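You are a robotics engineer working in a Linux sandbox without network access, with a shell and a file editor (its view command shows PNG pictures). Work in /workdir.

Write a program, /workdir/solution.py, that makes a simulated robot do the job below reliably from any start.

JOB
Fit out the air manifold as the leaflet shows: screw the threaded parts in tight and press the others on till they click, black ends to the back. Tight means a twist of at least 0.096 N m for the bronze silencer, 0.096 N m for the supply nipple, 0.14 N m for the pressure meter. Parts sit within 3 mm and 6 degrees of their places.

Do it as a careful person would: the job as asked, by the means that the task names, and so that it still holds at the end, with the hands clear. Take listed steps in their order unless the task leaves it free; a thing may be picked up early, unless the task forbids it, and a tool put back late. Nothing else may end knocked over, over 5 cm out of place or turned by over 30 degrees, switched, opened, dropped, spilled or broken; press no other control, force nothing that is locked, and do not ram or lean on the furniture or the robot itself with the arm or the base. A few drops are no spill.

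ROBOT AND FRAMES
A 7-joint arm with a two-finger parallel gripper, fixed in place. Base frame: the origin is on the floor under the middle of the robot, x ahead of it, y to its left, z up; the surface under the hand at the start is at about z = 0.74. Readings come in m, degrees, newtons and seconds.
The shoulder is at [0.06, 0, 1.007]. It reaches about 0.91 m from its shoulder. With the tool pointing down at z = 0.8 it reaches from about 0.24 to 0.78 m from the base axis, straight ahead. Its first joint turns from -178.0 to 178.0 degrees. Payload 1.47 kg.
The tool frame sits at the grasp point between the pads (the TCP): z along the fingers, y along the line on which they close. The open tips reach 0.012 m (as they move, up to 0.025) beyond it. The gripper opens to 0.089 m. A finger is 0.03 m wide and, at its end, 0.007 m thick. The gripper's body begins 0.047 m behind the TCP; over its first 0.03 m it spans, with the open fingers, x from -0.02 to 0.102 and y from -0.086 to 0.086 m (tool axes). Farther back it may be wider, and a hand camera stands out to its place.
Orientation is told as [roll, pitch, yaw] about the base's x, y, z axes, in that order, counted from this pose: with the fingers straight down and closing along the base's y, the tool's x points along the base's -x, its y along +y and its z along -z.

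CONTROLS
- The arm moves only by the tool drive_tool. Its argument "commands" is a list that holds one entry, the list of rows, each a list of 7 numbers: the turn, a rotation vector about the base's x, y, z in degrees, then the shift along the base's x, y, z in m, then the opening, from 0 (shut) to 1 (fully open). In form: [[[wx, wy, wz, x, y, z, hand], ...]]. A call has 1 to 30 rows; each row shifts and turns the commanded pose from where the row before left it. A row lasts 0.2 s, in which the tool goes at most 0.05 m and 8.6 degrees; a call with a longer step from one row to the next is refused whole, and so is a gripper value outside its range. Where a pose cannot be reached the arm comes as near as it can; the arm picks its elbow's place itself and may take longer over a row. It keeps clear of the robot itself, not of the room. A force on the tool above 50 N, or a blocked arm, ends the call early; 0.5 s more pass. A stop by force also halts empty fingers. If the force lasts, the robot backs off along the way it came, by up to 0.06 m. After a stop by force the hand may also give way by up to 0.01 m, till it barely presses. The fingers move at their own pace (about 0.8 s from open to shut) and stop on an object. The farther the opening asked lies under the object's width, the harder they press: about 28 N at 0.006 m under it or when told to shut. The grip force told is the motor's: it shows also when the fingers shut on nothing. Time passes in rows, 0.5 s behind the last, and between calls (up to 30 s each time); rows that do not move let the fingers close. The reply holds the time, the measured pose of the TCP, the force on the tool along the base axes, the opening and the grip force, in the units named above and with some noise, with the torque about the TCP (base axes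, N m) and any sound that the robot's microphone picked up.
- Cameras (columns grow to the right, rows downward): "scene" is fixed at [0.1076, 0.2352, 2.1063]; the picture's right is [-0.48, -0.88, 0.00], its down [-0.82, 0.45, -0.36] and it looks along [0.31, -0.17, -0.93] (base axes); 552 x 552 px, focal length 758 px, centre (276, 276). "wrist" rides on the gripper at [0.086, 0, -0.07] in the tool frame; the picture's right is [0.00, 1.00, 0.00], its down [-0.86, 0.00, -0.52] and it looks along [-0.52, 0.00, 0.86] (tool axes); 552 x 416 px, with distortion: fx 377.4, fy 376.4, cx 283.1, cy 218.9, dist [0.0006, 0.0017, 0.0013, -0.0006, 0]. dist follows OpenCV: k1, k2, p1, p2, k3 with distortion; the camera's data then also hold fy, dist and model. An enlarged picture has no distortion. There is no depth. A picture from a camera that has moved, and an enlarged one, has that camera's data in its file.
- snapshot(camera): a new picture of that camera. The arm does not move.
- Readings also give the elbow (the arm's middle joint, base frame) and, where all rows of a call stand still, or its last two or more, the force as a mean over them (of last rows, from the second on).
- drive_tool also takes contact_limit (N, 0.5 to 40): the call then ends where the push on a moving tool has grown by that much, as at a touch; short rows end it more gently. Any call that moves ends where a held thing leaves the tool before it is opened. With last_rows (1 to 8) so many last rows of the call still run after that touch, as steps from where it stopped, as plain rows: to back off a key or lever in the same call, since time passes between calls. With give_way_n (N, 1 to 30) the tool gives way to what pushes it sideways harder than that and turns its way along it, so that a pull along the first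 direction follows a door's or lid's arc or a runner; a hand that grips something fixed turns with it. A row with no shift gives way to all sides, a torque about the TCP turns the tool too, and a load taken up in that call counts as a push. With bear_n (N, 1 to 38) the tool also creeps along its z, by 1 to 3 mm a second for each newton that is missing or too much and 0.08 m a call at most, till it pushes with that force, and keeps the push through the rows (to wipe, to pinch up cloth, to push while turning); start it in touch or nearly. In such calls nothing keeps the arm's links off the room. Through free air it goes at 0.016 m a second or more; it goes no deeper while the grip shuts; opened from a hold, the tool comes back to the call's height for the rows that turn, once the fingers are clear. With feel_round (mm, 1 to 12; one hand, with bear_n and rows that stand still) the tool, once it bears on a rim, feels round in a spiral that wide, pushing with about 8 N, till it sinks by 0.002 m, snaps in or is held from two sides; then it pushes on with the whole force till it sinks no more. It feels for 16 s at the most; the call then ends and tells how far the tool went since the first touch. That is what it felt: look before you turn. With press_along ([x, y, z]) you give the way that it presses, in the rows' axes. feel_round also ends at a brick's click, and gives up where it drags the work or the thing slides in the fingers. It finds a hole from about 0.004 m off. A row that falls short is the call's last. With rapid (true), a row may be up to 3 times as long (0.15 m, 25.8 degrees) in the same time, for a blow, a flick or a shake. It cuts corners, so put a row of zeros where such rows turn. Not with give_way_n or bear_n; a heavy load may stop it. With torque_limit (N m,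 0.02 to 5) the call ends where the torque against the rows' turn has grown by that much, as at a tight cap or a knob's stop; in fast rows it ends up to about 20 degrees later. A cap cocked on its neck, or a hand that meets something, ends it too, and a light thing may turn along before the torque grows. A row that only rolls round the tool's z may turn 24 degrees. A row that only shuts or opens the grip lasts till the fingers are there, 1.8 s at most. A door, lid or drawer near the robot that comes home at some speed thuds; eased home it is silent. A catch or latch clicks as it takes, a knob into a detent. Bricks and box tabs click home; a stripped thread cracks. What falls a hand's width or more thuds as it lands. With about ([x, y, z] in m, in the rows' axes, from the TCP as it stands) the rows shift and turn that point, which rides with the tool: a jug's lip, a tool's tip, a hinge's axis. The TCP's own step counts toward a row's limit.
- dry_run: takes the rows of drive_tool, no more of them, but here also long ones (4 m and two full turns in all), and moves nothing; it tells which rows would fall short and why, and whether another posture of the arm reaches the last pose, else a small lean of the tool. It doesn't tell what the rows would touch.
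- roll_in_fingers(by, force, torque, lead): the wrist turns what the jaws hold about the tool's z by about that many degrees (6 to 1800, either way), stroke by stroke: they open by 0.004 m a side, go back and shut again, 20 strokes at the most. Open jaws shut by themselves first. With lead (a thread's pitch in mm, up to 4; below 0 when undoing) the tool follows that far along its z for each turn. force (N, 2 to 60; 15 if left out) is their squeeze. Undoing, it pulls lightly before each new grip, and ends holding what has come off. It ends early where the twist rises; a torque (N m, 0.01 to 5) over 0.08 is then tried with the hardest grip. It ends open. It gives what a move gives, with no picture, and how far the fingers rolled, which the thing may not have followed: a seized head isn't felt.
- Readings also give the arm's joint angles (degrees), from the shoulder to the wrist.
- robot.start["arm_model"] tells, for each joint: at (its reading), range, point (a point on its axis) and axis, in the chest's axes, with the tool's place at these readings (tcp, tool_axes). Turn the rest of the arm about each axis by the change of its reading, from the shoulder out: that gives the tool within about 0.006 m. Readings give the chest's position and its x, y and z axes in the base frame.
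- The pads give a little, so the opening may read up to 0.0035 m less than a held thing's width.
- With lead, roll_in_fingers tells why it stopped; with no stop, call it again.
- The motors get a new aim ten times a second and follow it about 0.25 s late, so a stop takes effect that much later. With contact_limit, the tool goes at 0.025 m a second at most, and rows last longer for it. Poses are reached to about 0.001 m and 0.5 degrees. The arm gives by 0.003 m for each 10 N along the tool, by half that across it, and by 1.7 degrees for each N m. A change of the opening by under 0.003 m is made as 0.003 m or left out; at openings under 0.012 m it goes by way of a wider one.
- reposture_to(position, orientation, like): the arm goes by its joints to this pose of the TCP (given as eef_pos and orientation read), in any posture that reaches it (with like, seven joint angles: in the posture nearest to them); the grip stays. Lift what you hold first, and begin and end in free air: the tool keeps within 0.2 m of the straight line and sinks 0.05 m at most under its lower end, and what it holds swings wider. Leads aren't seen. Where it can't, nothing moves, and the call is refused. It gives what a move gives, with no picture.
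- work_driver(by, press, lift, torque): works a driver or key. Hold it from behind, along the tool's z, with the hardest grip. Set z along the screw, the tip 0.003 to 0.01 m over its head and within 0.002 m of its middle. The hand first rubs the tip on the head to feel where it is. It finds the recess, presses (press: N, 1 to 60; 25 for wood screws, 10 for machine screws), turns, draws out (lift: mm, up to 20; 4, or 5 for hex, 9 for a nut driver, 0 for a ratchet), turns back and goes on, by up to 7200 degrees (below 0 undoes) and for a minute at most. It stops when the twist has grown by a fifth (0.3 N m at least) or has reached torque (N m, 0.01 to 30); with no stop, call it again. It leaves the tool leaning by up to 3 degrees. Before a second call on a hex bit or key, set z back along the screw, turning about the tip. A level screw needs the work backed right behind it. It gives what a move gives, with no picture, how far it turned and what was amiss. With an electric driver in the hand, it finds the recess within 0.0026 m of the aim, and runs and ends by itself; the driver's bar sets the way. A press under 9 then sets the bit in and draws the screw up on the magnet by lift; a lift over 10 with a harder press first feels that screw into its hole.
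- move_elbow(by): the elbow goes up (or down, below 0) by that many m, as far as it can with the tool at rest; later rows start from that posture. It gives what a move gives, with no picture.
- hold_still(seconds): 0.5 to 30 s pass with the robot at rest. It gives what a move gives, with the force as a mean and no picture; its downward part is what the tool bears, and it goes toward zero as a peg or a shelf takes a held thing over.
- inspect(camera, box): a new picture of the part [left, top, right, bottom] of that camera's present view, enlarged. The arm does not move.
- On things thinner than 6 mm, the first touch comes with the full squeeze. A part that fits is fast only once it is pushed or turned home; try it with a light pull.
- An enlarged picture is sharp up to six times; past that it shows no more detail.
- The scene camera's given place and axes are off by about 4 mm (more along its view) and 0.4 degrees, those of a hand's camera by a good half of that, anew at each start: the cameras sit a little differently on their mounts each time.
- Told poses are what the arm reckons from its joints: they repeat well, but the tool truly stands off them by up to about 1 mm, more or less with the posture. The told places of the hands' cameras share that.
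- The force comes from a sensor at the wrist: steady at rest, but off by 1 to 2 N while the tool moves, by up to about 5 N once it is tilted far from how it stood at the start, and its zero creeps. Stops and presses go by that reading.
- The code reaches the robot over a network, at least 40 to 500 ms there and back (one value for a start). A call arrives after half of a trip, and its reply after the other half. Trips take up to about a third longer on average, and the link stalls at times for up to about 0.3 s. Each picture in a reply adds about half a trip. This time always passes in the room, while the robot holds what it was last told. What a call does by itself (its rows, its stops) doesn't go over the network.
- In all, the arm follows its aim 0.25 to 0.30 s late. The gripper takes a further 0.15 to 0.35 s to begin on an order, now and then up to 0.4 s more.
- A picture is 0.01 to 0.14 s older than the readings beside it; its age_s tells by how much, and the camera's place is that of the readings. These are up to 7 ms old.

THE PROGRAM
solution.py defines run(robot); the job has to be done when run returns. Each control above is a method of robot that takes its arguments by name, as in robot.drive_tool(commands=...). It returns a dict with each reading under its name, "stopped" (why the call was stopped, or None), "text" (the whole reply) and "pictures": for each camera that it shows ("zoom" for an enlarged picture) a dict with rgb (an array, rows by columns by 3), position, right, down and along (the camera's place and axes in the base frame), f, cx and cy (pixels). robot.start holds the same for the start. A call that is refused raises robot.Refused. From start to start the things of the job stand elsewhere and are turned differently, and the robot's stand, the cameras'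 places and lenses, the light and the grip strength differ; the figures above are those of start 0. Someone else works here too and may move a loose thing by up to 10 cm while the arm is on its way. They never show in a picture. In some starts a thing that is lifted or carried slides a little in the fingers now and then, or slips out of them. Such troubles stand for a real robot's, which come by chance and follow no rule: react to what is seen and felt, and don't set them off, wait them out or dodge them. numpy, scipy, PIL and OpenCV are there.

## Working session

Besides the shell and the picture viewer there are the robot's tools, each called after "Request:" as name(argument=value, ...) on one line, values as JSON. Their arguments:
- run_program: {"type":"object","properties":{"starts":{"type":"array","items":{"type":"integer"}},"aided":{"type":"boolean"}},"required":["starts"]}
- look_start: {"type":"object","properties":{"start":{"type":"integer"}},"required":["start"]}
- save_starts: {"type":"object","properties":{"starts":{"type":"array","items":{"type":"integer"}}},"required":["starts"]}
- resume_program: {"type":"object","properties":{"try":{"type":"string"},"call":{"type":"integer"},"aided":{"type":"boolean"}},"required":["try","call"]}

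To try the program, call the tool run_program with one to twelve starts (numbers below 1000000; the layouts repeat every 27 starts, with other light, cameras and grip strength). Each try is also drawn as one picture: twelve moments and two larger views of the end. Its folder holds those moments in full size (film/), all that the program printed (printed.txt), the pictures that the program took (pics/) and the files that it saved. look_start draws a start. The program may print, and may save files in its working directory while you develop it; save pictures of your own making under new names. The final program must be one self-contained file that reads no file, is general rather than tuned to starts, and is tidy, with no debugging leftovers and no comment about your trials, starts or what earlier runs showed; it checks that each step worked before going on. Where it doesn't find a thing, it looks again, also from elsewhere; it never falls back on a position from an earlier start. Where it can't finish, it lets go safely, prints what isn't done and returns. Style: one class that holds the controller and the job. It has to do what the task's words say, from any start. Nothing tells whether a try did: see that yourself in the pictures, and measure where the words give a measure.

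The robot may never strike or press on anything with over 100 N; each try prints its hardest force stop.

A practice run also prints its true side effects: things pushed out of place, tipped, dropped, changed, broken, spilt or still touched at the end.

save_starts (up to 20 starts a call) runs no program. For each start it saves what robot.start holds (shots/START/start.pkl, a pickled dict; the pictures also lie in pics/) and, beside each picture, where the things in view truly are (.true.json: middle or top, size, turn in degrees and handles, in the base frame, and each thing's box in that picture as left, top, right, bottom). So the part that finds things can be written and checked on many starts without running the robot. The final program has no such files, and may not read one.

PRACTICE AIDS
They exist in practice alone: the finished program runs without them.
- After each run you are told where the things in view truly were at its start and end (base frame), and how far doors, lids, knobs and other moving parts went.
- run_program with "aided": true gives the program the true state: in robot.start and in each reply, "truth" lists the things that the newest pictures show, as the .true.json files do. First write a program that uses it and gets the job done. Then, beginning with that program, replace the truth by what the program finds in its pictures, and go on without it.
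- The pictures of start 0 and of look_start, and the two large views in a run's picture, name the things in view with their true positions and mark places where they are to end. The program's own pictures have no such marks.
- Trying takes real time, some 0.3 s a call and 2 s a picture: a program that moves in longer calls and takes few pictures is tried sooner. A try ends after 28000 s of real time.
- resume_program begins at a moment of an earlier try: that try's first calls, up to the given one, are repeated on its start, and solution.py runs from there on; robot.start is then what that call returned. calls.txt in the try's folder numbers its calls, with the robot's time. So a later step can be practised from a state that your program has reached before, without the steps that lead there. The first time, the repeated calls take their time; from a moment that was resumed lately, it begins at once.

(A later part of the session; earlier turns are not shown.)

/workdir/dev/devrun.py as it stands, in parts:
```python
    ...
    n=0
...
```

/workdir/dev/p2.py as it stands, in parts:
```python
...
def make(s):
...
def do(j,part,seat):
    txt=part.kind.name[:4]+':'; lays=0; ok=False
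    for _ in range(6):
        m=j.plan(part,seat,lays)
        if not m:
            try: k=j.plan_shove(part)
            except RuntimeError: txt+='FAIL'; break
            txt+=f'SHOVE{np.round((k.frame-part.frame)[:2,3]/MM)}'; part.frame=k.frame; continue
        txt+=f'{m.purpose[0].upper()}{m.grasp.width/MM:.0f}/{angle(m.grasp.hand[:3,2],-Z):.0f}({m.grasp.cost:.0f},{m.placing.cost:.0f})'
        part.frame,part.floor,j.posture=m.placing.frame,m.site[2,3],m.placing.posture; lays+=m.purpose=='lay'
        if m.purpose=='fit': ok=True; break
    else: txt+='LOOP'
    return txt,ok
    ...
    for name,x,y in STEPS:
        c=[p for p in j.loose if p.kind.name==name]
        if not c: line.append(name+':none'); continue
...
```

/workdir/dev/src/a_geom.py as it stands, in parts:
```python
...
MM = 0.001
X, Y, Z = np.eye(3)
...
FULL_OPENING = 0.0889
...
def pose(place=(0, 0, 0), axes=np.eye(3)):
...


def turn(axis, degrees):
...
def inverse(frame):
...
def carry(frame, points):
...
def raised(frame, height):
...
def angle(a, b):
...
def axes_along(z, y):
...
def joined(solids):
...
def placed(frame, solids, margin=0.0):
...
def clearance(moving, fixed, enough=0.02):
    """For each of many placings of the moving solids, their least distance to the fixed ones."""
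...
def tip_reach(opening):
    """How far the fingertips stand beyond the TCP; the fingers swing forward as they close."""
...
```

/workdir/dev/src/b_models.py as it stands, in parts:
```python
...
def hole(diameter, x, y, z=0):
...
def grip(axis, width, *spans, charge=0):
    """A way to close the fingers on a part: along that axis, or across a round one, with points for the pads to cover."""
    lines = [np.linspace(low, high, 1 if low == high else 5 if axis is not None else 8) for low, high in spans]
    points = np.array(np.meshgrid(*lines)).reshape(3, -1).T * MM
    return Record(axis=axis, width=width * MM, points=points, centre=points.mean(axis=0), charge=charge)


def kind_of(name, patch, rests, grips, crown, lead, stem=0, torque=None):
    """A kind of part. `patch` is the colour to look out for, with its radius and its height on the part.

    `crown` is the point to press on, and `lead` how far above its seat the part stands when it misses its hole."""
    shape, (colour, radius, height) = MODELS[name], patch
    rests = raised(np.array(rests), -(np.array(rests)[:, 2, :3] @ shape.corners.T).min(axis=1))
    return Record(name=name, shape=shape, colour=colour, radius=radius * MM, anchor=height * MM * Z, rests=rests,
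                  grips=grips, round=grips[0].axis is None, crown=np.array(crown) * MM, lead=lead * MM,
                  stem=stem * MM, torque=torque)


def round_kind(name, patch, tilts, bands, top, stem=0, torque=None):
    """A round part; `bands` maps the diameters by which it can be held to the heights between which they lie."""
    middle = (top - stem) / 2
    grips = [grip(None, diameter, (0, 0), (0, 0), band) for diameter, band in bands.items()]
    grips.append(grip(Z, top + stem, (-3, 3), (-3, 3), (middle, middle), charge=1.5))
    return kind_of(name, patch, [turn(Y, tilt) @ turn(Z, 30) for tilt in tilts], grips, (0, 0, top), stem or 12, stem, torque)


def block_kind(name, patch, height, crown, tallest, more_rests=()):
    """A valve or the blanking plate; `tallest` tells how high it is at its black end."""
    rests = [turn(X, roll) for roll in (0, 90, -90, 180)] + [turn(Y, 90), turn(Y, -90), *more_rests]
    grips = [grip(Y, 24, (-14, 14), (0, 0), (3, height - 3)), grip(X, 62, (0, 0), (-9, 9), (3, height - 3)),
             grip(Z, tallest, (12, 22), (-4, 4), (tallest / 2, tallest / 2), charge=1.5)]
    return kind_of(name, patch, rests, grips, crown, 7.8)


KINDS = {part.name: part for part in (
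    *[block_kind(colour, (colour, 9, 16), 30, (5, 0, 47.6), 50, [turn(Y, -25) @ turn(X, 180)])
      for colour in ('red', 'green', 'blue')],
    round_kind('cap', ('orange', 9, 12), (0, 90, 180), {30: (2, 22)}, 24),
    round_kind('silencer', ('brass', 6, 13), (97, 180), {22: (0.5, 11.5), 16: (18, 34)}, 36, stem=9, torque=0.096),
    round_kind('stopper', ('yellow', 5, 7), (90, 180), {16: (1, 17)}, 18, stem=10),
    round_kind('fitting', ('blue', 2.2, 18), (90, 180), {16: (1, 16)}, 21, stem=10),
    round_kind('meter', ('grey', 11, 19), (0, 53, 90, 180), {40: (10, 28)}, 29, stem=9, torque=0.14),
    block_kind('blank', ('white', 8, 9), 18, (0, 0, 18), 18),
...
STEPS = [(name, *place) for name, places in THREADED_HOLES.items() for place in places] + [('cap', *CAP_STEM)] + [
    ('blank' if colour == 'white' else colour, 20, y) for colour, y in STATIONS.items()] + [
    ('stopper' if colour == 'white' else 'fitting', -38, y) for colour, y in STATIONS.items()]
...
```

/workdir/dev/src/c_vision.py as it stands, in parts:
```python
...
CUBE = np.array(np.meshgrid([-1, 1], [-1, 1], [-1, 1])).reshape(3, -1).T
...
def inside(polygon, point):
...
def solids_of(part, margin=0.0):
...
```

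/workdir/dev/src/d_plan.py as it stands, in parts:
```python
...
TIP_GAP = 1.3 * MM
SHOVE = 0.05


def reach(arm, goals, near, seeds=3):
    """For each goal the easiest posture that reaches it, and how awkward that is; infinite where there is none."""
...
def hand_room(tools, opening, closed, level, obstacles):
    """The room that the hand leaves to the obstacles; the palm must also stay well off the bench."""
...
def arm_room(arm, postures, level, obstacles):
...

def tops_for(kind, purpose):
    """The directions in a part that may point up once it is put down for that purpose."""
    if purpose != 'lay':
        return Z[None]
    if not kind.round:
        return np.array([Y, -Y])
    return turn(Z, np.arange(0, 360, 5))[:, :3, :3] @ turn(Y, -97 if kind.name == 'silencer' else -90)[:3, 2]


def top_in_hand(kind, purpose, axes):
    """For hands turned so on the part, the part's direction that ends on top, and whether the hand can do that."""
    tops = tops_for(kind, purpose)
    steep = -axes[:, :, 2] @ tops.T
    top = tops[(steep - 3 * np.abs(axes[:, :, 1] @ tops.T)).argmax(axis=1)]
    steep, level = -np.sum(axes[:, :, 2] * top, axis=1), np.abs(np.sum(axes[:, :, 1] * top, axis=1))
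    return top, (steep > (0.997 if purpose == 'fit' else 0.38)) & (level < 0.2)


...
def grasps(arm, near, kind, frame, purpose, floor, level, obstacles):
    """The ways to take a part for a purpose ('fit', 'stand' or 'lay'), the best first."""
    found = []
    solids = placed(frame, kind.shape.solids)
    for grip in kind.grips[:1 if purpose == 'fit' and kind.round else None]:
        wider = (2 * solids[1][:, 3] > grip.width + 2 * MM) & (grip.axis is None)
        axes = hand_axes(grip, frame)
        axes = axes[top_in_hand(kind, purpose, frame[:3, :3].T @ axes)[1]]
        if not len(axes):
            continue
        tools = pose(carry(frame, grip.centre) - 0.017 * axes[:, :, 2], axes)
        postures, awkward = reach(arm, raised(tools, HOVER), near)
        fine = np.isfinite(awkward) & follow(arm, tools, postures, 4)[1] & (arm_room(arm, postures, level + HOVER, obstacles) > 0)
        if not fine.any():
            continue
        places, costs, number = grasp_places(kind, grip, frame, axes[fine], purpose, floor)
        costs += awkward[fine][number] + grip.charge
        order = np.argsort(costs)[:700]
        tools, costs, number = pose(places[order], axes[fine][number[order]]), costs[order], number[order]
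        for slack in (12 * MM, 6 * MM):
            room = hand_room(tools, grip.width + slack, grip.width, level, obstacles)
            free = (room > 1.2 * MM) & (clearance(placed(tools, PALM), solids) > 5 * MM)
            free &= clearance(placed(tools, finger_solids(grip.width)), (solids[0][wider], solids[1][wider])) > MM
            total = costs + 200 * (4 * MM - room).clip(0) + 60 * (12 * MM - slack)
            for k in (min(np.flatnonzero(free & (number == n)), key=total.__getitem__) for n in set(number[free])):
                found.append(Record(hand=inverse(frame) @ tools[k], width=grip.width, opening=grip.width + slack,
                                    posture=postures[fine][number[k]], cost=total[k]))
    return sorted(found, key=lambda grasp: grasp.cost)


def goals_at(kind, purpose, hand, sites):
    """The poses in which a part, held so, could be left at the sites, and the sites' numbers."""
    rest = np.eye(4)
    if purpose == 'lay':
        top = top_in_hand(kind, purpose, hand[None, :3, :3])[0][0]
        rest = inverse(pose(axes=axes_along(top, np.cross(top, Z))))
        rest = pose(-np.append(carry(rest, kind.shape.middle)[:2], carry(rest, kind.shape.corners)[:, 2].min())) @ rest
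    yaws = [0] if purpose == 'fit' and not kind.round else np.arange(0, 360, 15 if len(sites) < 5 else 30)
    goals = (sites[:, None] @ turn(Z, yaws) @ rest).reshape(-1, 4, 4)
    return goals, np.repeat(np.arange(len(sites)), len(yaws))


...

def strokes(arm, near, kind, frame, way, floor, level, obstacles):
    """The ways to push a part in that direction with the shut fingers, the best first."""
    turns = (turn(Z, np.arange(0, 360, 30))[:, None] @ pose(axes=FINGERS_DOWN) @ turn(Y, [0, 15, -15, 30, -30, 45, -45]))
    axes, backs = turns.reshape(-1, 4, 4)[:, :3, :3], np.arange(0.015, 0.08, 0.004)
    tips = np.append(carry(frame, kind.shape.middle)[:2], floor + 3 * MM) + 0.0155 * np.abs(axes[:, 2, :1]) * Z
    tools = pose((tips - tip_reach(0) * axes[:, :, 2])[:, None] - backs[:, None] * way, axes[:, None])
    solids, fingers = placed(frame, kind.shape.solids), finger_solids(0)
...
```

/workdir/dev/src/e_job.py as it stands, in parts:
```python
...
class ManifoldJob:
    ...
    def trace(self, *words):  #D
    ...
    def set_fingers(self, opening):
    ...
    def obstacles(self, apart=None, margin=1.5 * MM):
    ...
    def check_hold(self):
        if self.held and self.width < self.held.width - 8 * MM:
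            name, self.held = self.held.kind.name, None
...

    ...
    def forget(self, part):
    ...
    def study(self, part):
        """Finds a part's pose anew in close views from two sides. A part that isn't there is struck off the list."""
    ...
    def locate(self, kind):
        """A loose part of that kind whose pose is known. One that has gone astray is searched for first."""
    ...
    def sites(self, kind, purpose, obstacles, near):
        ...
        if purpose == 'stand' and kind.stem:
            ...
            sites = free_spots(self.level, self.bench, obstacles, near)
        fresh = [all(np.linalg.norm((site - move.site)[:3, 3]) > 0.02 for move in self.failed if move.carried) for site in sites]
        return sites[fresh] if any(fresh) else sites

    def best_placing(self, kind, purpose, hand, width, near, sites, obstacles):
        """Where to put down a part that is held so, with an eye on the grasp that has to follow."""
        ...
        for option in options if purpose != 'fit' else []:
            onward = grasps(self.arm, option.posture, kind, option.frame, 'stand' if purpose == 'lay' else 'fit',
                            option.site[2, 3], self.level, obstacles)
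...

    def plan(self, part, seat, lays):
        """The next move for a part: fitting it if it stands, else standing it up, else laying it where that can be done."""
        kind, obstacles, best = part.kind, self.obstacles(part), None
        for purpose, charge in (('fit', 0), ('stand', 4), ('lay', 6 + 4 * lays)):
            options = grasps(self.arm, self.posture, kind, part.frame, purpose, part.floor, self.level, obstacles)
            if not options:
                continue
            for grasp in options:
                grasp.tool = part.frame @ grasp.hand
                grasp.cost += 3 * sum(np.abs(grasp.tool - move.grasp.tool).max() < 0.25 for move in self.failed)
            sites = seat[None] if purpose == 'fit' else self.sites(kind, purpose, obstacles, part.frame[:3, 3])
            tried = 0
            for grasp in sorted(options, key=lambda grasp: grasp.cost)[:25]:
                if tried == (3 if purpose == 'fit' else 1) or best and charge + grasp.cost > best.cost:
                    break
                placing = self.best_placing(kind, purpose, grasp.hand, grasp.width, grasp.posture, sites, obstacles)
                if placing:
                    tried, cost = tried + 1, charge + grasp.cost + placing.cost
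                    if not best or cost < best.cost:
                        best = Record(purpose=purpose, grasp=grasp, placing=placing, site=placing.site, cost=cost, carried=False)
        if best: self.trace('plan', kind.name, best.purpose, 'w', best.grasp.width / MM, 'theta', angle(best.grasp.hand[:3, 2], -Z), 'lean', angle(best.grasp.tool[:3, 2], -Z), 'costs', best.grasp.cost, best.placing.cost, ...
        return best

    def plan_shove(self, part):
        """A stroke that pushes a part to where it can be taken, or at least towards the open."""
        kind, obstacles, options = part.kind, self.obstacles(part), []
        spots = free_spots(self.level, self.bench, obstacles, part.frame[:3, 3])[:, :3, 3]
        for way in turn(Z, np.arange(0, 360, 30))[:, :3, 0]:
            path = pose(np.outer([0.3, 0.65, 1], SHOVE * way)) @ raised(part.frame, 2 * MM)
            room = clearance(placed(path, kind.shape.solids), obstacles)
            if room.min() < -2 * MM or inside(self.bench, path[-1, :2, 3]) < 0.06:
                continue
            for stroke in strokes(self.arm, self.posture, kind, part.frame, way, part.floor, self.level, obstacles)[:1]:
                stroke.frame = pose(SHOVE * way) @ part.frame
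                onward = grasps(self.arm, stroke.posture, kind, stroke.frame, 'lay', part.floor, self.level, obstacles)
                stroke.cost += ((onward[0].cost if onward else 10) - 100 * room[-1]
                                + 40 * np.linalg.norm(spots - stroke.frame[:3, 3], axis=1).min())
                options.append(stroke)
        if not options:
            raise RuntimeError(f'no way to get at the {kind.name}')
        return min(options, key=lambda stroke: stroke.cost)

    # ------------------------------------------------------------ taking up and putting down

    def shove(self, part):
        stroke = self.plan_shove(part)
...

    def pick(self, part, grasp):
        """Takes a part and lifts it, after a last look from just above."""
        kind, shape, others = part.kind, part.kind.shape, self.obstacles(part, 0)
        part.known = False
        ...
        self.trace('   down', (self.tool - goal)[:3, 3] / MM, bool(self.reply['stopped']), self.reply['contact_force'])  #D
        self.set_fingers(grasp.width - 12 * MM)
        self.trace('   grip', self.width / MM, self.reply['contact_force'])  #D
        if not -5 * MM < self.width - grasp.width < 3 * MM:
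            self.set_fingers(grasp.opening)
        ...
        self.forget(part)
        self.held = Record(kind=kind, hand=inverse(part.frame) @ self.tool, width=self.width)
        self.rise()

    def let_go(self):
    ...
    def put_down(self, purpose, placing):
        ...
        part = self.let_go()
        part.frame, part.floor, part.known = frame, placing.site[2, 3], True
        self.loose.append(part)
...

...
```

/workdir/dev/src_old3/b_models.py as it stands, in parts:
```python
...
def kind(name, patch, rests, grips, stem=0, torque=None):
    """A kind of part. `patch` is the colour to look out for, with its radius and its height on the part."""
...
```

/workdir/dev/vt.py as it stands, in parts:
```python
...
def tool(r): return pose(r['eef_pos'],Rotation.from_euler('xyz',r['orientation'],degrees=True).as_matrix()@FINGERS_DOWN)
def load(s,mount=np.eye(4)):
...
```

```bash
                    for shift in (0, -5, 5, -10, 10)), key=lambda match: match.gain)
        match = slid if slid.share > steady.share + 0.08 else steady
        change = inverse(tool) @ match.frame, inverse(held.hand)  #D
        self.trace('   held shares', steady.share, slid.share, 'shift', (change[0] - change[1])[:3, 3] / MM, 'turn', turn_between(*change[::-1]))  #D
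        held.hand = inverse(match.frame) @ tool
        return match.frame

    def see_site(self, view, site, fixture, part):
        """Corrects a place on a fixture by what a close view shows round the part."""
        others = joined([solids_of(other, MM) for other in self.fitted + self.loose + [part]])
        local = fit(*fixture, [view], (1.5, 1.5, 0.7, 0.1, 0.1, 0.3), (2, 1.2, 0.8), others=others)
        moved = local.frame @ inverse(fixture[1]) @ site
        self.trace('   site share', local.share, (moved - site)[:3, 3] / MM)  #D
        self.keep('site', view, (part.kind.shape, part.frame), (fixture[0], local.frame))  #D
        return moved

    def aligned(self, site):
        """The tool's pose that seats the held part at a site; a round part keeps the way it is turned."""
        if self.held.kind.round:
            site = pose(site[:3, 3], axes_along(site[:3, 2], (self.tool @ inverse(self.held.hand))[:3, 1]))
        return site @ self.held.hand

    def touch_beside(self, goal, view, tool):
        """Sets the part down beside its hole, which tells how far from the camera it sits in the fingers."""
        held, kind = self.held, self.held.kind
        shifts = 0.01 * turn(Z, np.arange(0, 360, 45))[:, :3, :3] @ unit(goal[:3, 1] * [1, 1, 0])
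        spots = pose(shifts + kind.lead * Z) @ goal
        solids = joined([PALM, finger_solids(self.width), placed(inverse(held.hand), kind.shape.solids, -2 * MM)])
        others = joined([solids_of(part) for part in self.fitted + self.loose] + [NOTHING])
        spot = spots[np.argmax(clearance(placed(spots, solids), others, 5 * MM) + 0.2 * np.abs(shifts @ goal[:3, 1]))]
        self.drive(raised(spot, 0.01))
        touched = self.lower(spot[2, 3] - 7 * MM)
        error = (self.tool @ inverse(held.hand))[2, 3] - (spot @ inverse(held.hand))[2, 3]
        self.trace('   beside', touched, error / MM)  #D
        self.rise(6 * MM)
        if not touched:
            raise RuntimeError(f'the {kind.name} does not sit in the fingers as it seemed to')
        frame = tool @ inverse(held.hand)
        sight = unit(carry(frame, kind.shape.middle) - view.frame[:3, 3])
        shift = -error * np.append(sight[:2] * sight[2] / (sight[2] ** 2 + 0.03), 1)
        match = fit(kind.shape, pose(shift) @ frame, [view], (1.5, 1.5, 0.1, 3, 3, 3), (2, 1.2, 0.8))
        self.trace('   refit', match.share, (inverse(tool) @ match.frame - inverse(held.hand))[:3, 3] / MM, turn_between(frame, match.frame))  #D
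        held.hand = inverse(match.frame) @ tool

    def enter(self, purpose, placing, fixture):
        """Brings the held part into the hole at a site. Returns the pose that the part has once it is seated."""
        held, kind, obstacles = self.held, self.held.kind, self.obstacles()
        for attempt in range(4):
            if attempt:
                placing = self.best_placing(kind, purpose, held.hand, held.width, self.posture, placing.site[None], obstacles)
                if not placing:
                    break
            self.travel(placing.posture, raised(placing.frame @ held.hand, kind.lead + 0.02))
            tool, frame = self.tool, self.tool @ inverse(held.hand)
            view = self.close_up((carry(frame, kind.shape.middle) + placing.site[:3, 3]) / 2, 0.035 + 0.4 * kind.shape.size)
            site = self.see_site(view, placing.site, fixture, Record(kind=kind, frame=self.see_held(view, tool)))
            self.touch_beside(self.aligned(site), view, tool)
            goal = self.aligned(site)
            early = tips_below(goal, self.width, site[2, 3])
            room = hand_room(raised(goal, early + 4 * MM), self.width + 4 * MM, None, self.level, obstacles)[0]
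            if room > 0 and early < kind.lead - 2 * MM:
                self.settle(raised(goal, kind.lead + 4 * MM))
                inside_ = goal[2, 3] + max(kind.lead - 2.6 * MM, early + 0.7 * MM)
                self.lower(goal[2, 3] + early - 0.5 * MM, 4)
                self.trace('   entry', bool(self.reply['stopped']), (self.tool - goal)[:3, 3] / MM, 'early', early / MM, self.reply['contact_force'])  #D
                if self.tool[2, 3] > inside_:
                    self.bear_down(7 if purpose == 'fit' else 3)
                    self.trace('   felt', (self.tool - goal)[:3, 3] / MM, self.reply['contact_force'])  #D
                if self.tool[2, 3] < inside_:
                    return goal @ inverse(held.hand)
            self.trace('   AGAIN', room / MM, early / MM)  #D
            self.rise(0.02)
        raise RuntimeError(f'the {kind.name} does not find its hole')

    # ------------------------------------------------------------ fitting

    def proud(self, part):
        """How far a part stands above its seat, as seen from where the hand is; None if it is not there."""
        kind, shape = part.kind, part.kind.shape
        view = self.close_up(carry(part.frame, shape.middle), 0.03 + 0.4 * shape.size)
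        starts = [raised(part.frame @ turn(Z, yaw), height * MM) for height in (0, 4, 8) for yaw in ((0, 20, 40) if kind.torque else (0,))]
        match = max((fit(shape, frame, [view], (0.3, 0.3, 4, 0.5, 0.5, 15 if kind.round else 0.5), others=self.obstacles(part, 0))
                     for frame in starts), key=lambda match: match.gain)
        self.trace('   proud', match.share, (match.frame - part.frame)[:3, 3] / MM)  #D
        self.keep('proud', view, (shape, match.frame))  #D
        return (match.frame - part.frame)[2, 3] if match.share > 0.35 else None

    def screw_home(self, part, hand):
        """Turns a part, with the hand upright on its axis, till it takes twice the twist asked for."""
        upright = pose(carry(part.frame, hand[2, 3] * Z), axes_along(-part.frame[:3, 2], self.tool[:3, 1]))
        upright = raised(upright, max(self.tool[2, 3] - upright[2, 3], 4.5 * MM + tips_below(upright, self.width, part.frame[2, 3])))
        self.trace('   upright', (upright - self.tool)[:3, 3] / MM, turn_between(self.tool, upright))  #D
        self.drive(upright)
        rolled = 0
        for _ in range(5):
            self.note(self.robot.roll_in_fingers(by=1800, lead=THREAD_PITCH, torque=2 * part.kind.torque))
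            self.aim, rolled = self.tool, rolled + abs(self.reply['fingers rolled'])
            if self.reply['stopped']:
                break
        self.trace('   rolled', rolled, (self.tool - upright)[:3, 3] / MM)  #D
        tight = 'twist' in str(self.reply['stopped'])
        self.opening = self.width
        self.rise()
        height = self.proud(part)
        return tight and (rolled > 700 if height is None else height < 2.5 * MM)

    def press_home(self, part):
        """Presses a part home with the shut fingertips, unless it has clicked already."""
        kind = part.kind
        self.rise()
        for force in (32, 38):
            if self.clicked:
                break
            if self.proud(part) is None:
                return False
            hands = pose(kind.crown + tip_reach(0) * Z) @ turn(Z, [90, -90]) @ pose(axes=FINGERS_DOWN)
            options = [(placing, hand) for hand in hands for placing in placings(
                self.arm, self.posture, kind, 'fit', hand, 0, part.frame[None], self.level, self.obstacles(part))[:1]]
            if not options:
                return False
            placing, hand = min(options, key=lambda option: option[0].cost)
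            goal = placing.frame @ hand
            self.travel(placing.posture, raised(goal, HOVER))
            self.set_fingers(0)
            self.settle(raised(goal, kind.lead + 4 * MM))
            self.lower(goal[2, 3] - 3 * MM, 4)
            self.trace('   crown', (self.tool - goal)[:3, 3] / MM, self.reply['contact_force'])  #D
            push = (self.tool[2, 3] - goal[2, 3] + 0.02) * (-Z - 0.3 * unit(goal[:3, 3] * [1, 1, 0]) * PUSH_SLANT)
            self.drive(pose(push) @ self.aim, stride=0.002, contact_limit=force - 4)
            self.trace('   pushed', (self.tool - goal)[:3, 3] / MM, self.reply['contact_force'], self.reply['stopped'])  #D
            self.drive(raised(goal, HOVER), stride=0.012)
        height = self.proud(part)
        return self.clicked if height is None else height < (3 if self.clicked else 0.8) * MM

    def install(self, placing):
        """Puts the held part into its place on the manifold and makes it fast."""
        self.clicked = False
        frame, hand = self.enter('fit', placing, (MANIFOLD, self.manifold)), self.held.hand
        if not self.held.kind.torque and not self.clicked and not SOFT:
            self.bear_down(32)
        part = self.let_go()
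        part.frame, part.floor = frame, frame[2, 3]
        self.loose.append(part)
        if not (self.screw_home(part, hand) if part.kind.torque else self.press_home(part)):
            raise RuntimeError(f'the {part.kind.name} did not go home')
        self.forget(part)
        self.fitted.append(part)

    # ------------------------------------------------------------ the steps

    def do_step(self, name, x, y):
        """Brings a part of that kind to its seat, in as many moves as it takes. Returns whether that was done."""
        kind, seat = KINDS[name], self.manifold @ pose([x * MM, y * MM, 0])
        self.failed, lays, trouble = [], 0, None
        for _ in range(MOVES_PER_STEP):
            move = None
            try:
                if trouble is not None:
                    self.back_off()
                    self.scan(trouble)
                    if self.held:
                        self.put_aside()
                    trouble = None
                part = self.locate(kind)
                move = self.plan(part, seat, lays)
                if not move:
                    self.shove(part)
                    continue
                self.pick(part, move.grasp)
                move.carried = True
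                if move.purpose == 'fit':
                    self.install(move.placing)
                    return True
                lays += move.purpose == 'lay'
                self.put_down(move.purpose, move.placing)
            except (RuntimeError, self.robot.Refused) as setback:
                print(f'{name}: {setback}; trying again')
                trouble = self.tool[:3, 3]
                self.failed += [move] * bool(move)
            except LookupError as loss:
                print(loss)
                break
        return False

    def withdraw(self):
        """Empties the hand and takes it well clear of everything."""
        self.back_off()
        if self.held:
            self.put_aside()
        self.face(self.manifold[:3, 3], 0.35)

    def run(self, steps=STEPS):
        self.survey()
        for step in steps:
            self.trace('=====', step, 'cpu', time.process_time())  #D
            if not self.do_step(*step):
                print(f'not done: the {step[0]}')
        self.withdraw()


def run(robot):
    ManifoldJob(robot).run()
SOFT = False  #D
PUSH_SLANT = 1  #D
E
python - <<'E'
def sub(f,a,b,n=1):
    s=open(f).read(); assert s.count(a)>=1,(f,a); open(f,'w').write(s.replace(a,b)) 
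sub('d_plan.py',"site=site[free[k]]","site=sites[site[free[k]]]")
sub('c_vision.py',"found.append(Record(kind=kind, frame=best.frame, gain=best.gain + overall.gain))","found.append(Record(kind=kind, frame=best.frame, floor=level, gain=best.gain + overall.gain))")
sub('c_vision.py','''def distinct(found, wanted):''','''def find_on_top(kinds, view, fixture, sizes, others):
    """The parts of these kinds that a picture shows on a fixture's top, which has those half sizes."""
    found, floor = [], fixture[2, 3]
    for kind in kinds:
        lines = [np.linspace(-half, half, int(half / (0.35 * kind.shape.size)) + 2) for half in sizes[:2]]
        points = carry(fixture, np.array(np.meshgrid(*lines, 0.01)).reshape(3, -1).T)
        for pixel in project(view, points[in_sight(view, points)]):
            best = max(match_part(kind, view, pixel, floor, others), key=lambda match: match.gain)
            if best.share > 0.5 and best.gain > 0.6 * kind.shape.size:
                found.append(Record(kind=kind, frame=best.frame, floor=floor, gain=1.5 * best.gain))
    return found


def solids_of(part, margin=0.0):
    return placed(part.frame, part.kind.shape.solids, margin)


def distinct(found, wanted):''')
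sub('c_vision.py','''        solids = placed(match.frame, match.kind.shape.solids)
        if match.kind.name in wanted and all(
                clearance(solids, placed(other.frame, other.kind.shape.solids))[0] > -4 * MM for other in kept):''','''        if match.kind.name in wanted and all(clearance(solids_of(match), solids_of(other))[0] > -4 * MM for other in kept):''')
sub('../p2.py','''        try: m=j.plan(part,seat,lays)
        except RuntimeError: txt+='FAIL'; break
''','''        m=j.plan(part,seat,lays)
        if not m:
            try: k=j.plan_shove(part)
            except RuntimeError: txt+='FAIL'; break
            txt+=f'SHOVE{np.round((k.frame-part.frame)[:2,3]/MM)}'; part.frame=k.frame; continue
''')
E
cd ..; export OMP_NUM_THREADS=1 OPENBLAS_NUM_THREADS=1; python p2.py "(2,10,23,5,9,17)" | sed -E 's/\([0-9]+,[0-9]+\)//g'
```

```text
2 13s mete:F40/0 sile:S16/38F22/0 sile:L45/90S16/38F22/0 nipp:L44/90S22/65F22/0 cap:F30/0 red:S62/65F62/0 gree:S62/65F62/0 blue:L62/115S62/65F62/0 blan:F62/0 fitt:FAIL fitt:SHOVE[  0. -50.]FAIL fitt:L16/91S16/31F16/0 stop:L16/78S16/31F16/0
10 11s mete:S40/41F40/0 sile:S16/37F22/0 sile:FAIL nipp:L22/78S22/26F22/0 cap:F30/0 red:L50/90S62/31F62/0 gree:S62/31F62/0 blue:S62/65F62/0 blan:F62/1 fitt:L16/103S16/31F16/0 fitt:L16/90S16/31F16/0 fitt:L16/101S16/31F16/0 stop:S16/36F16/0
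23 14s mete:S40/25F40/0 sile:L22/85S16/38F22/0 sile:L22/85S16/38F22/0 nipp:L22/153S22/26F22/0 cap:F30/1 red:L62/90S62/65F62/0 gree:L50/90S62/65F62/0 blue:S62/65F62/0 blan:S24/0F62/0 fitt:L16/90S16/31F16/0 fitt:L16/90S16/31F16/0 fitt:L16/90S16/31F16/0 stop:L16/90S16/31F16/0
5 12s mete:F40/0 sile:L16/98S16/38F22/0 sile:S16/38F22/0 nipp:L22/37S22/26F22/0 cap:F30/0 red:S62/63F62/0 gree:L50/90S62/65F62/0 blue:S62/64F62/0 blan:F62/0 fitt:L16/91S16/31F16/0 fitt:L16/90S16/31F16/0 fitt:L31/90S16/31F16/0 stop:L16/90S16/31F16/0
9 14s mete:S40/33F40/0 sile:L22/134S16/38F22/0 sile:L22/108S16/38F22/0 nipp:L44/90S22/65F22/0 cap:F30/0 red:S62/32F62/0 gree:L62/89S62/65F62/0 blue:L50/90S62/65F62/0 blan:F62/0 fitt:L31/90S16/31F16/0 fitt:L16/90S16/31F16/0 fitt:L16/77S16/31F16/0 stop:L16/90S16/31F16/0
17 12s mete:F40/2 sile:L22/109S16/38F22/0 sile:L22/95S16/38F22/0 nipp:S22/31F22/0 cap:F30/0 red:S62/65F62/0 gree:L50/90S62/65F62/0 blue:S62/65F62/0 blan:F62/1 fitt:S16/31F16/0 fitt:L16/102S16/31F16/0 fitt:S16/31F16/0 stop:L16/91S16/31F16/0
```

```bash
cd /workdir/dev; cat > dbg1.py <<'E'
from top import *
np.set_printoptions(linewidth=200,suppress=True,precision=1)
for s,name in ((2,'fitting'),(10,'silencer')):
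    j=make(s)
    for n,x,y in STEPS:
        seat=j.manifold@pose([x*MM,y*MM,0]); p=[p for p in j.loose if p.kind.name==n][0]
        if n==name and not j.plan(p,seat,0): break
        j.forget(p); j.fitted.append(Record(kind=p.kind,frame=seat))
    ob=j.obstacles(p); mid=carry(p.frame,p.kind.shape.middle); print(s,mid/MM,'leaflet',j.fixtures[0][-3][:3,3]/MM, 'bench',inside(j.bench,mid))
    for lean in (0,12,-12,25,-25,35,-35,45,-45,55,-55):
        T=turn(Z,np.arange(0,360,30))@pose(axes=FINGERS_DOWN)@turn(Y,lean); ax=T[:,:3,:3]
        T=pose(np.append(mid[:2],j.level+3*MM)+.0155*np.abs(ax[:,2,:1])*Z-tip_reach(0)*ax[:,:,2],ax)
        q,c=reach(j.arm,raised(T,HOVER),j.posture)
        room=hand_room(T,0,None,j.level,ob); ar=arm_room(j.arm,q,j.level+HOVER,ob)
        print(lean,' '.join(f'{r/MM:4.0f}/{a/MM:3.0f}' if np.isfinite(k) else '    -   ' for r,k,a in zip(room,c,ar)))
E
python dbg1.py; grep -o '"valve block leaflet[^}]*' /workdir/shots/2/pics/*scene*.true.json | head -3; python -c "
import json,glob
for s in (2,10):
  for t in json.load(open(glob.glob(f'/workdir/shots/{s}/pics/*scene*.true.json')[0])):
    if 'leaflet' in str(t): print(t)"
```

```text
2 [ 730.3 -150.8  748.9] leaflet [ 845.  -119.   872.8] bench 0.33021658173210855
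0   -7/ 20   -7/ 20   -4/ 20   -1/ 20  -14/ 20  -44/ 20  -49/ 20  -43/ 20  -11/ 20   -1/ 20   -4/ 20   -7/ 20
12     -        -     -12/ 20   -2/ 20   -2/ 20  -17/ 20  -19/ 20  -16/ 20   -2/ 20   -3/ 20     -        -   
-12  -12/ 20  -11/ 20  -11/ 20   -3/ 20     -        -        -        -     -29/ 20   -2/ 20   -4/ 20  -24/ 20
25     -        -        -      -5/ 20  -16/ 20  -16/ 20  -10/ 20  -16/ 20  -16/ 20     -        -        -   
-25  -15/ 20  -25/ 20  -19/ 20     -        -        -        -        -        -      -5/ 20  -25/ 20  -37/ 20
35     -        -        -      -8/ 20  -20/ 20  -23/ 20  -19/ 20  -20/ 20  -18/ 20     -        -        -   
-35  -30/ 20  -43/ 20  -30/ 20     -        -        -        -        -        -      -8/ 20  -30/ 20  -43/ 20
45     -        -        -     -13/ 20  -34/ 20  -35/ 20  -25/ 20  -27/ 20  -20/ 20     -        -        -   
-45  -53/ 20  -53/ 20  -48/ 20     -        -        -        -        -        -     -17/ 20  -47/ 20  -53/ 20
55     -        -        -     -19/ 20  -36/ 20  -41/ 20  -33/ 20  -33/ 20  -24/ 20     -        -        -   
-55  -40/ 20  -40/ 20  -40/ 20     -        -        -        -        -        -     -39/ 20  -40/ 20  -41/ 20
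10 [ 837.6 -294.4  749.3] leaflet [834.5 -12.  871.9] bench 0.22240822189148302
0     -        -        -        -        -        -        -        -        -        -        -        -   
12     -        -        -        -        -        -        -        -        -        -        -        -   
-12     -        -        -        -        -        -        -        -        -        -        -        -   
25     -        -        -        -        -        -        -        -        -        -        -        -   
-25     -        -        -        -        -        -        -        -        -        -        -        -   
35     -        -        -        -        -     -37/ 20    3/ 20     -        -        -        -        -   
-35    3/ 20     -        -        -        -        -        -        -        -        -        -     -37/ 20
45     -        -        -        -     -77/ 20  -41/ 20    5/ 20     -        -        -        -        -   
-45  -17/ 20     -        -        -        -        -        -        -        -        -     -77/ 20  -41/ 20
55     -        -        -        -     -81/ 20  -35/ 20    6/ 20     -        -        -        -        -   
-55  -39/ 20     -        -        -        -        -        -        -        -        -     -81/ 20  -39/ 20
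```

```bash
cd /workdir/dev/src; python - <<'E'
def sub(f,a,b,n=1):
    s=open(f).read(); assert s.count(a)>=1,(f,a); open(f,'w').write(s.replace(a,b)) 
def cut(f,a,b,new=''):
    s=open(f).read(); i=s.index(a); j=s.index(b,i) if b else len(s); open(f,'w').write(s[:i]+new+s[j:])
cut('d_plan.py','\n\ndef strokes',None)
sub('d_plan.py',"SHOVE = 0.05\n","")
cut('d_plan.py','def tops_for','def top_in_hand','''def roughly(kind, frame):
    """The kind as it is taken only to be set down elsewhere: from any side, whichever way the part lies."""
    grips, corners = [], kind.shape.corners
    for axis in turn(Z, np.arange(0, 180, 7.5))[:, :3, 0] @ frame[:3, :3]:
        along = corners @ axis
        centre = kind.shape.middle + axis * ((along.min() + along.max()) / 2 - axis @ kind.shape.middle)
        grips.append(Record(axis=axis, width=np.ptp(along), least=8 * MM, points=centre + 2 * MM * CUBE, centre=centre,
                            charge=30 * np.ptp(along)))
    return Record(**{**vars(kind), 'grips': [grip for grip in grips if grip.width < FULL_OPENING - 12 * MM],
                     'sides': frame[2:3, :3]})


''')
sub('d_plan.py',"    tops = tops_for(kind, purpose)\n","    tops = kind.sides if purpose == 'lay' else Z[None]\n")
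sub('d_plan.py',"axes_along(top, np.cross(top, Z))","axes_along(top, np.cross(top, [0.3, 0.4, 0.9]))")
sub('d_plan.py',"Record(hand=inverse(frame) @ tools[k], width=grip.width, opening=grip.width + slack,\n                                    posture","Record(tool=tools[k], hand=inverse(frame) @ tools[k], width=grip.width, least=grip.least,\n                                    opening=grip.width + slack, posture")
sub('b_models.py',"Record(axis=axis, width=width * MM, points","Record(axis=axis, width=width * MM, least=(width - 5) * MM, points")
sub('b_models.py',"def kind_of(name, patch, rests, grips,","def kind_of(name, patch, rests, sides, grips,")
sub('b_models.py',"""    `crown` is the point to press on, and `lead` how far above its seat the part stands when it misses its hole.""","""    `sides` are the directions that may point up when it is laid down, `crown` is the point to press on,
    and `lead` tells how far above its seat the part stands when it misses its hole.""")
sub('b_models.py',"                  grips=grips, round","                  sides=np.array(sides), grips=grips, round")
sub('b_models.py',"""    return kind_of(name, patch, [turn(Y, tilt) @ turn(Z, 30) for tilt in tilts], grips, (0, 0, top), stem or 12, stem, torque)""","""    sides = turn(Z, np.arange(0, 360, 5))[:, :3, :3] @ turn(Y, -tilts[0])[:3, 2]
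    rests = [turn(Y, tilt) @ turn(Z, 30) for tilt in tilts]
    return kind_of(name, patch, rests, sides, grips, (0, 0, top), stem or 12, stem, torque)""")
sub('b_models.py','''"""A round part; `bands` maps the diameters by which it can be held to the heights between which they lie."""''','''"""A round part that rests at these tilts, at the first of them when it lies on its side.

    `bands` maps the diameters by which it can be held to the heights between which they lie."""''')
sub('b_models.py',"(0, 90, 180), {30","(90, 0, 180), {30")
sub('b_models.py',"(0, 53, 90, 180), {40","(90, 0, 53, 180), {40")
sub('b_models.py',"kind_of(name, patch, rests, grips, crown, 7.8)","kind_of(name, patch, rests, (Y, -Y), grips, crown, 7.8)")
f='e_job.py'
cut(f,"    def plan(self, part","    # ------------------------------------------------------------ taking",'''    def plan(self, part, seat, lays):
        """The next move for a part: fitting it if it stands, else standing it up, else laying it where that can be done."""
        obstacles = self.obstacles(part)
        charges = dict(stand=4, lay=6 + 4 * lays) if seat is None else dict(fit=0, stand=4, lay=6 + 4 * lays)
        rough = roughly(part.kind, part.frame)
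        move = (self.best_move(part, part.kind, charges, seat, obstacles)
                or self.best_move(part, rough, dict(lay=0), seat, obstacles)
                or self.best_move(part, rough, dict(lay=0), seat, placed(np.eye(4), obstacles, -3 * MM)))
        if not move:
            raise RuntimeError(f'no way to take the {part.kind.name}')
        self.trace('plan', part.kind.name, move.purpose, 'ROUGH' * (move.kind is rough), 'w', move.grasp.width / MM, 'theta', angle(move.grasp.hand[:3, 2], -Z), 'lean', angle(move.grasp.tool[:3, 2], -Z), 'costs', move.grasp.cost, move.placing.cost, 'early', move.placing.early / MM)  #D
        return move

    def best_move(self, part, kind, charges, seat, obstacles):
        """The best grasp and placing for any of the purposes, each of which has its charge."""
        best = None
        for purpose, charge in charges.items():
            options = grasps(self.arm, self.posture, kind, part.frame, purpose, part.floor, self.level, obstacles)
            if not options:
                continue
            for grasp in options:
                grasp.cost += 3 * sum(np.abs(grasp.tool - move.grasp.tool).max() < 0.25 for move in self.failed)
            sites = seat[None] if purpose == 'fit' else self.sites(kind, purpose, obstacles, part.frame[:3, 3])
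            tried = 0
            for grasp in sorted(options, key=lambda grasp: grasp.cost)[:25]:
                if tried == (3 if purpose == 'fit' else 1) or best and charge + grasp.cost > best.cost:
                    break
                placing = self.best_placing(kind, purpose, grasp.hand, grasp.width, grasp.posture, sites, obstacles)
                if placing:
                    tried, cost = tried + 1, charge + grasp.cost + placing.cost
                    if not best or cost < best.cost:
                        best = Record(kind=kind, purpose=purpose, grasp=grasp, placing=placing, cost=cost, carried=False)
        return best

    def hemmed_in(self):
        """A part that can be taken now, but no longer once the manifold is fitted out."""
        finished = joined(placed(self.seat(x, y), KINDS[name].shape.solids) for name, x, y in STEPS)
        for part in self.loose:
            now, later = self.obstacles(part), joined([self.fixtures, finished])
            if clearance(solids_of(part), finished, 0.15)[0] < 0.15 and (
                    not self.can_take(part, placed(np.eye(4), later, MM)) and self.can_take(part, now)):
                self.trace('HEMMED', part.kind.name)  #D
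                if part.known or self.study(part):
                    return part
        return None

    def can_take(self, part, obstacles):
        return any(grasps(self.arm, self.posture, part.kind, part.frame, purpose, part.floor, self.level, obstacles)
                   for purpose in ('stand', 'lay'))

    def seat(self, x, y):
        return self.manifold @ pose([x * MM, y * MM, 0])

''')
cut(f,"    def shove(self","    def pick(self")
sub(f,"(site - move.site)","(site - move.placing.site)")
sub(f,"onward = grasps(self.arm, option.posture, kind, option.frame,","onward = grasps(self.arm, option.posture, KINDS[kind.name], option.frame,")
sub(f,'''    def pick(self, part, grasp):
        """Takes a part and lifts it, after a last look from just above."""
        kind, shape, others = part.kind, part.kind.shape, self.obstacles(part, 0)''','''    def pick(self, part, move):
        """Takes a part and lifts it, after a last look from just above."""
        kind, shape, grasp, others = part.kind, part.kind.shape, move.grasp, self.obstacles(part, 0)''')
sub(f,"self.set_fingers(grasp.width - 12 * MM)","self.set_fingers(grasp.least - 7 * MM)")
sub(f,"if not -5 * MM < self.width - grasp.width < 3 * MM:","if not grasp.least < self.width < grasp.width + 3 * MM:")
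sub(f,"        self.held = Record(kind=kind, hand=inverse(part.frame) @ self.tool, width=self.width)\n","        self.held = Record(kind=kind, hand=inverse(part.frame) @ self.tool, width=self.width)\n        move.carried = True\n")
sub(f,"if self.held and self.width < self.held.width - 8 * MM:","if self.held and self.width < max(self.opening + 3 * MM, 5 * MM):")
sub(f,"part.frame, part.floor, part.known = frame, placing.site[2, 3], True","part.frame, part.floor, part.known = frame, placing.site[2, 3], purpose == 'stand'")
sub(f,'''                part = self.locate(kind)
                move = self.plan(part, seat, lays)
                if not move:
                    self.shove(part)
                    continue
                self.pick(part, move.grasp)
                move.carried = True
''','''                part = not self.failed and self.hemmed_in() or self.locate(kind)
                move = self.plan(part, self.seat(x, y) if part.kind is kind else None, lays)
                self.pick(part, move)
''')
sub(f,'''        kind, seat = KINDS[name], self.manifold @ pose([x * MM, y * MM, 0])
        self.failed, lays, trouble = [], 0, None''','''        kind, lays, trouble, self.failed = KINDS[name], 0, None, []''')
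s=open('../p2.py').read()
i=s.index("        m=j.plan"); j=s.index("        txt+=f'{m.purpose")
s=s[:i]+'''        try: m=j.plan(part,seat,lays)
        except RuntimeError: txt+='FAIL'; break
        if m.kind is not part.kind: txt+='ROUGH'
'''+s[j:]
s=s.replace("m.site[2,3]","m.placing.site[2,3]").replace("        c=[p for p","""        h=j.hemmed_in()
        if h:
            m=j.plan(h,None,0); h.frame,h.floor=m.placing.frame,m.placing.site[2,3]; line.append(f'HEMMED-{h.kind.name}-{m.purpose}')
        c=[p for p""")
open('../p2.py','w').write(s)
E
cd ..; export OMP_NUM_THREADS=1 OPENBLAS_NUM_THREADS=1; (python p2.py "sorted(W)[::2]" > ../tmp/p2a.txt &  python p2.py "sorted(W)[1::2]" > ../tmp/p2b.txt; wait); cat ../tmp/p2a.txt ../tmp/p2b.txt | grep -E "FAIL|ROUGH|HEMM|LOOP" | sed -E 's/\([0-9]+,[0-9]+\)//g'; cut -d' ' -f2 ../tmp/p2a.txt | xargs
```

```text
2 16s HEMMED-fitting-lay mete:F40/0 sile:S16/38F22/0 sile:L45/90S16/38F22/0 nipp:L44/90S22/65F22/0 cap:F30/0 red:S62/65F62/0 gree:S62/65F62/0 blue:L62/115S62/65F62/0 blan:F62/0 fitt:S16/31F16/0 fitt:ROUGHL30/73S16/30F16/0 fitt:L16/91S16/31F16/0 stop:L16/78S16/31F16/0
8 15s HEMMED-silencer-lay mete:F40/1 sile:S16/36F22/0 sile:L22/97S16/38F22/0 nipp:L22/115S22/26F22/0 cap:F30/1 red:L62/91S62/65F62/0 gree:S62/55F62/0 blue:S62/55F62/0 blan:F62/3 fitt:L16/90S16/31F16/0 fitt:L16/89S16/31F16/0 fitting:none stop:L16/103S16/31F16/0
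10 19s mete:S40/41F40/0 sile:S16/37F22/0 sile:ROUGHL36/56S16/36F22/0 nipp:L22/78S22/26F22/0 cap:F30/0 red:L50/90S62/65F62/0 gree:S62/55F62/0 blue:S62/65F62/0 blan:F62/1 fitt:L16/103S16/31F16/0 fitt:L16/90S16/31F16/0 fitt:L16/101S16/31F16/0 stop:S16/36F16/0
9 21s HEMMED-green-lay mete:S40/33F40/0 sile:L22/134S16/38F22/0 sile:L22/108S16/38F22/0 nipp:L44/90S22/26F22/0 cap:F30/0 red:S62/56F62/0 gree:S62/55F62/0 blue:L50/90S62/65F62/0 blan:F62/0 fitt:L31/90S16/31F16/0 fitt:L16/90S16/31F16/0 fitt:L16/77S16/31F16/0 stop:L16/90S16/31F16/0
24 18s HEMMED-fitting-lay mete:F40/1 sile:L22/72S16/33F22/0 sile:L22/133S16/38F22/0 nipp:L22/90S22/26F22/0 cap:F30/0 red:S62/65F62/0 gree:L62/114S62/65F62/0 blue:L62/78S62/65F62/0 blan:F62/3 fitt:S16/31F16/0 fitt:S16/31F16/0 fitt:S16/36F16/0 stop:L16/91S16/31F16/0
23s 16s 19s 21s 15s 19s 21s 21s 24s 16s
```

```bash
cd /workdir/dev/src; python - <<'E'
def sub(f,a,b,n=1):
    s=open(f).read(); assert s.count(a)>=1,(f,a); open(f,'w').write(s.replace(a,b)) 
f='e_job.py'
sub(f,"        self.opening = self.width\n","")
sub(f,"if self.held and self.width < max(self.opening + 3 * MM, 5 * MM):","if self.held and (self.width < max(self.opening + 3 * MM, 5 * MM) or 'left the tool' in str(self.reply['stopped'])):")
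E
cd ..; cat > exp4.py <<'E'
import devrun
from devrun import *
def patch(job,s):
    e_job.SOFT = s==16
def go(robot): devrun.go(robot,lambda s:(0,1,4,5,8,9,12),patch)
E
cat > ../solution.py <<'E'
import sys; sys.path.insert(0,'/workdir/dev')
import exp4
def run(robot):
    exp4.go(robot)
E
```

```text
(no output)
```

Request:
run_program(starts=[15,16], aided=true)

```text
start 15: the program ran to its end; ended at 819 s after 445 calls; force stops 0; side effects: none; picture: runs/014_start15/film.png
truly, at the start (base frame, m): red solenoid valve middle [0.62, 0.393, 0.752], turned 85.0 degrees; green solenoid valve middle [0.639, 0.535, 0.752], turned 160.0 degrees; blue solenoid valve middle [0.49, 0.538, 0.752], turned -14.0 degrees; blanking plate middle [0.438, 0.322, 0.749], turned -79.0 degrees; hose fitting middle [0.721, 0.245, 0.748], turned 161.0 degrees; hose fitting middle [0.422, -0.065, 0.748], turned 83.0 degrees; hose fitting middle [0.792, -0.087, 0.748], turned -96.0 degrees; port stopper middle [0.509, -0.004, 0.748], turned 145.0 degrees; bronze silencer middle [0.804, -0.256, 0.749], turned 119.0 degrees; bronze silencer middle [0.433, 0.018, 0.749], turned 35.0 degrees; supply nipple middle [0.721, 0.065, 0.75], turned 123.0 degrees; pressure meter middle [0.559, -0.332, 0.759], turned -111.0 degrees; regulator cap middle [0.534, 0.314, 0.752], turned -91.0 degrees
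truly, at the end (base frame, m): red solenoid valve middle [0.635, 0.213, 0.801], turned -90.0 degrees; green solenoid valve middle [0.639, 0.535, 0.752], turned 160.0 degrees; blue solenoid valve middle [0.49, 0.538, 0.752], turned -14.0 degrees; blanking plate middle [0.635, 0.087, 0.785], turned -90.0 degrees; hose fitting middle [0.402, 0.361, 0.748], turned 91.0 degrees; hose fitting middle [0.577, 0.213, 0.782], turned 69.0 degrees; hose fitting middle [0.402, -0.361, 0.748], turned -18.0 degrees; port stopper middle [0.577, 0.087, 0.78], turned 26.0 degrees; bronze silencer middle [0.652, 0.04, 0.79], turned -60.0 degrees; bronze silencer middle [0.433, 0.018, 0.749], turned 35.0 degrees; supply nipple middle [0.721, 0.065, 0.75], turned 123.0 degrees; pressure meter middle [0.585, 0.272, 0.786], turned -44.0 degrees; regulator cap middle [0.648, 0.27, 0.788], turned -98.0 degrees; valve block leaflet middle [0.889, 0.158, 0.873], turned -91.0 degrees

start 16: the program ran to its end; ended at 1043 s after 621 calls; force stops 0; side effects: none; picture: runs/014_start16/film.png
truly, at the start (base frame, m): red solenoid valve middle [0.591, 0.347, 0.752], turned 56.0 degrees; green solenoid valve middle [0.832, 0.281, 0.752], turned -81.0 degrees; blue solenoid valve middle [0.684, 0.254, 0.752], turned -57.0 degrees; blanking plate middle [0.541, -0.078, 0.749], turned -141.0 degrees; hose fitting middle [0.772, -0.305, 0.748], turned 153.0 degrees; hose fitting middle [0.561, -0.227, 0.748], turned 76.0 degrees; hose fitting middle [0.492, -0.259, 0.748], turned -46.0 degrees; port stopper middle [0.756, -0.154, 0.748], turned 34.0 degrees; bronze silencer middle [0.462, -0.121, 0.749], turned -29.0 degrees; bronze silencer middle [0.542, -0.161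, 0.749], turned -122.0 degrees; supply nipple middle [0.686, -0.199, 0.749], turned -108.0 degrees; pressure meter middle [0.727, -0.365, 0.759], turned -123.0 degrees; regulator cap middle [0.525, 0.13, 0.752], turned 171.0 degrees
truly, at the end (base frame, m): red solenoid valve middle [0.685, 0.063, 0.801], turned -90.0 degrees; green solenoid valve middle [0.832, 0.281, 0.752], turned -81.0 degrees; blue solenoid valve middle [0.684, 0.254, 0.752], turned -57.0 degrees; blanking plate middle [0.685, -0.063, 0.785], turned -90.0 degrees; hose fitting middle [0.627, 0.063, 0.782], turned -71.0 degrees; hose fitting middle [0.492, -0.259, 0.748], turned -46.0 degrees; port stopper middle [0.627, -0.063, 0.78], turned 13.0 degrees; bronze silencer middle [0.462, -0.121, 0.749], turned -29.0 degrees; bronze silencer middle [0.702, -0.11, 0.79], turned -92.0 degrees; supply nipple middle [0.686, -0.199, 0.749], turned -108.0 degrees; pressure meter middle [0.635, 0.122, 0.786], turned 65.0 degrees; regulator cap middle [0.698, 0.12, 0.788], turned 170.0 degrees; valve block leaflet middle [0.954, -0.038, 0.873], turned -89.0 degrees
```

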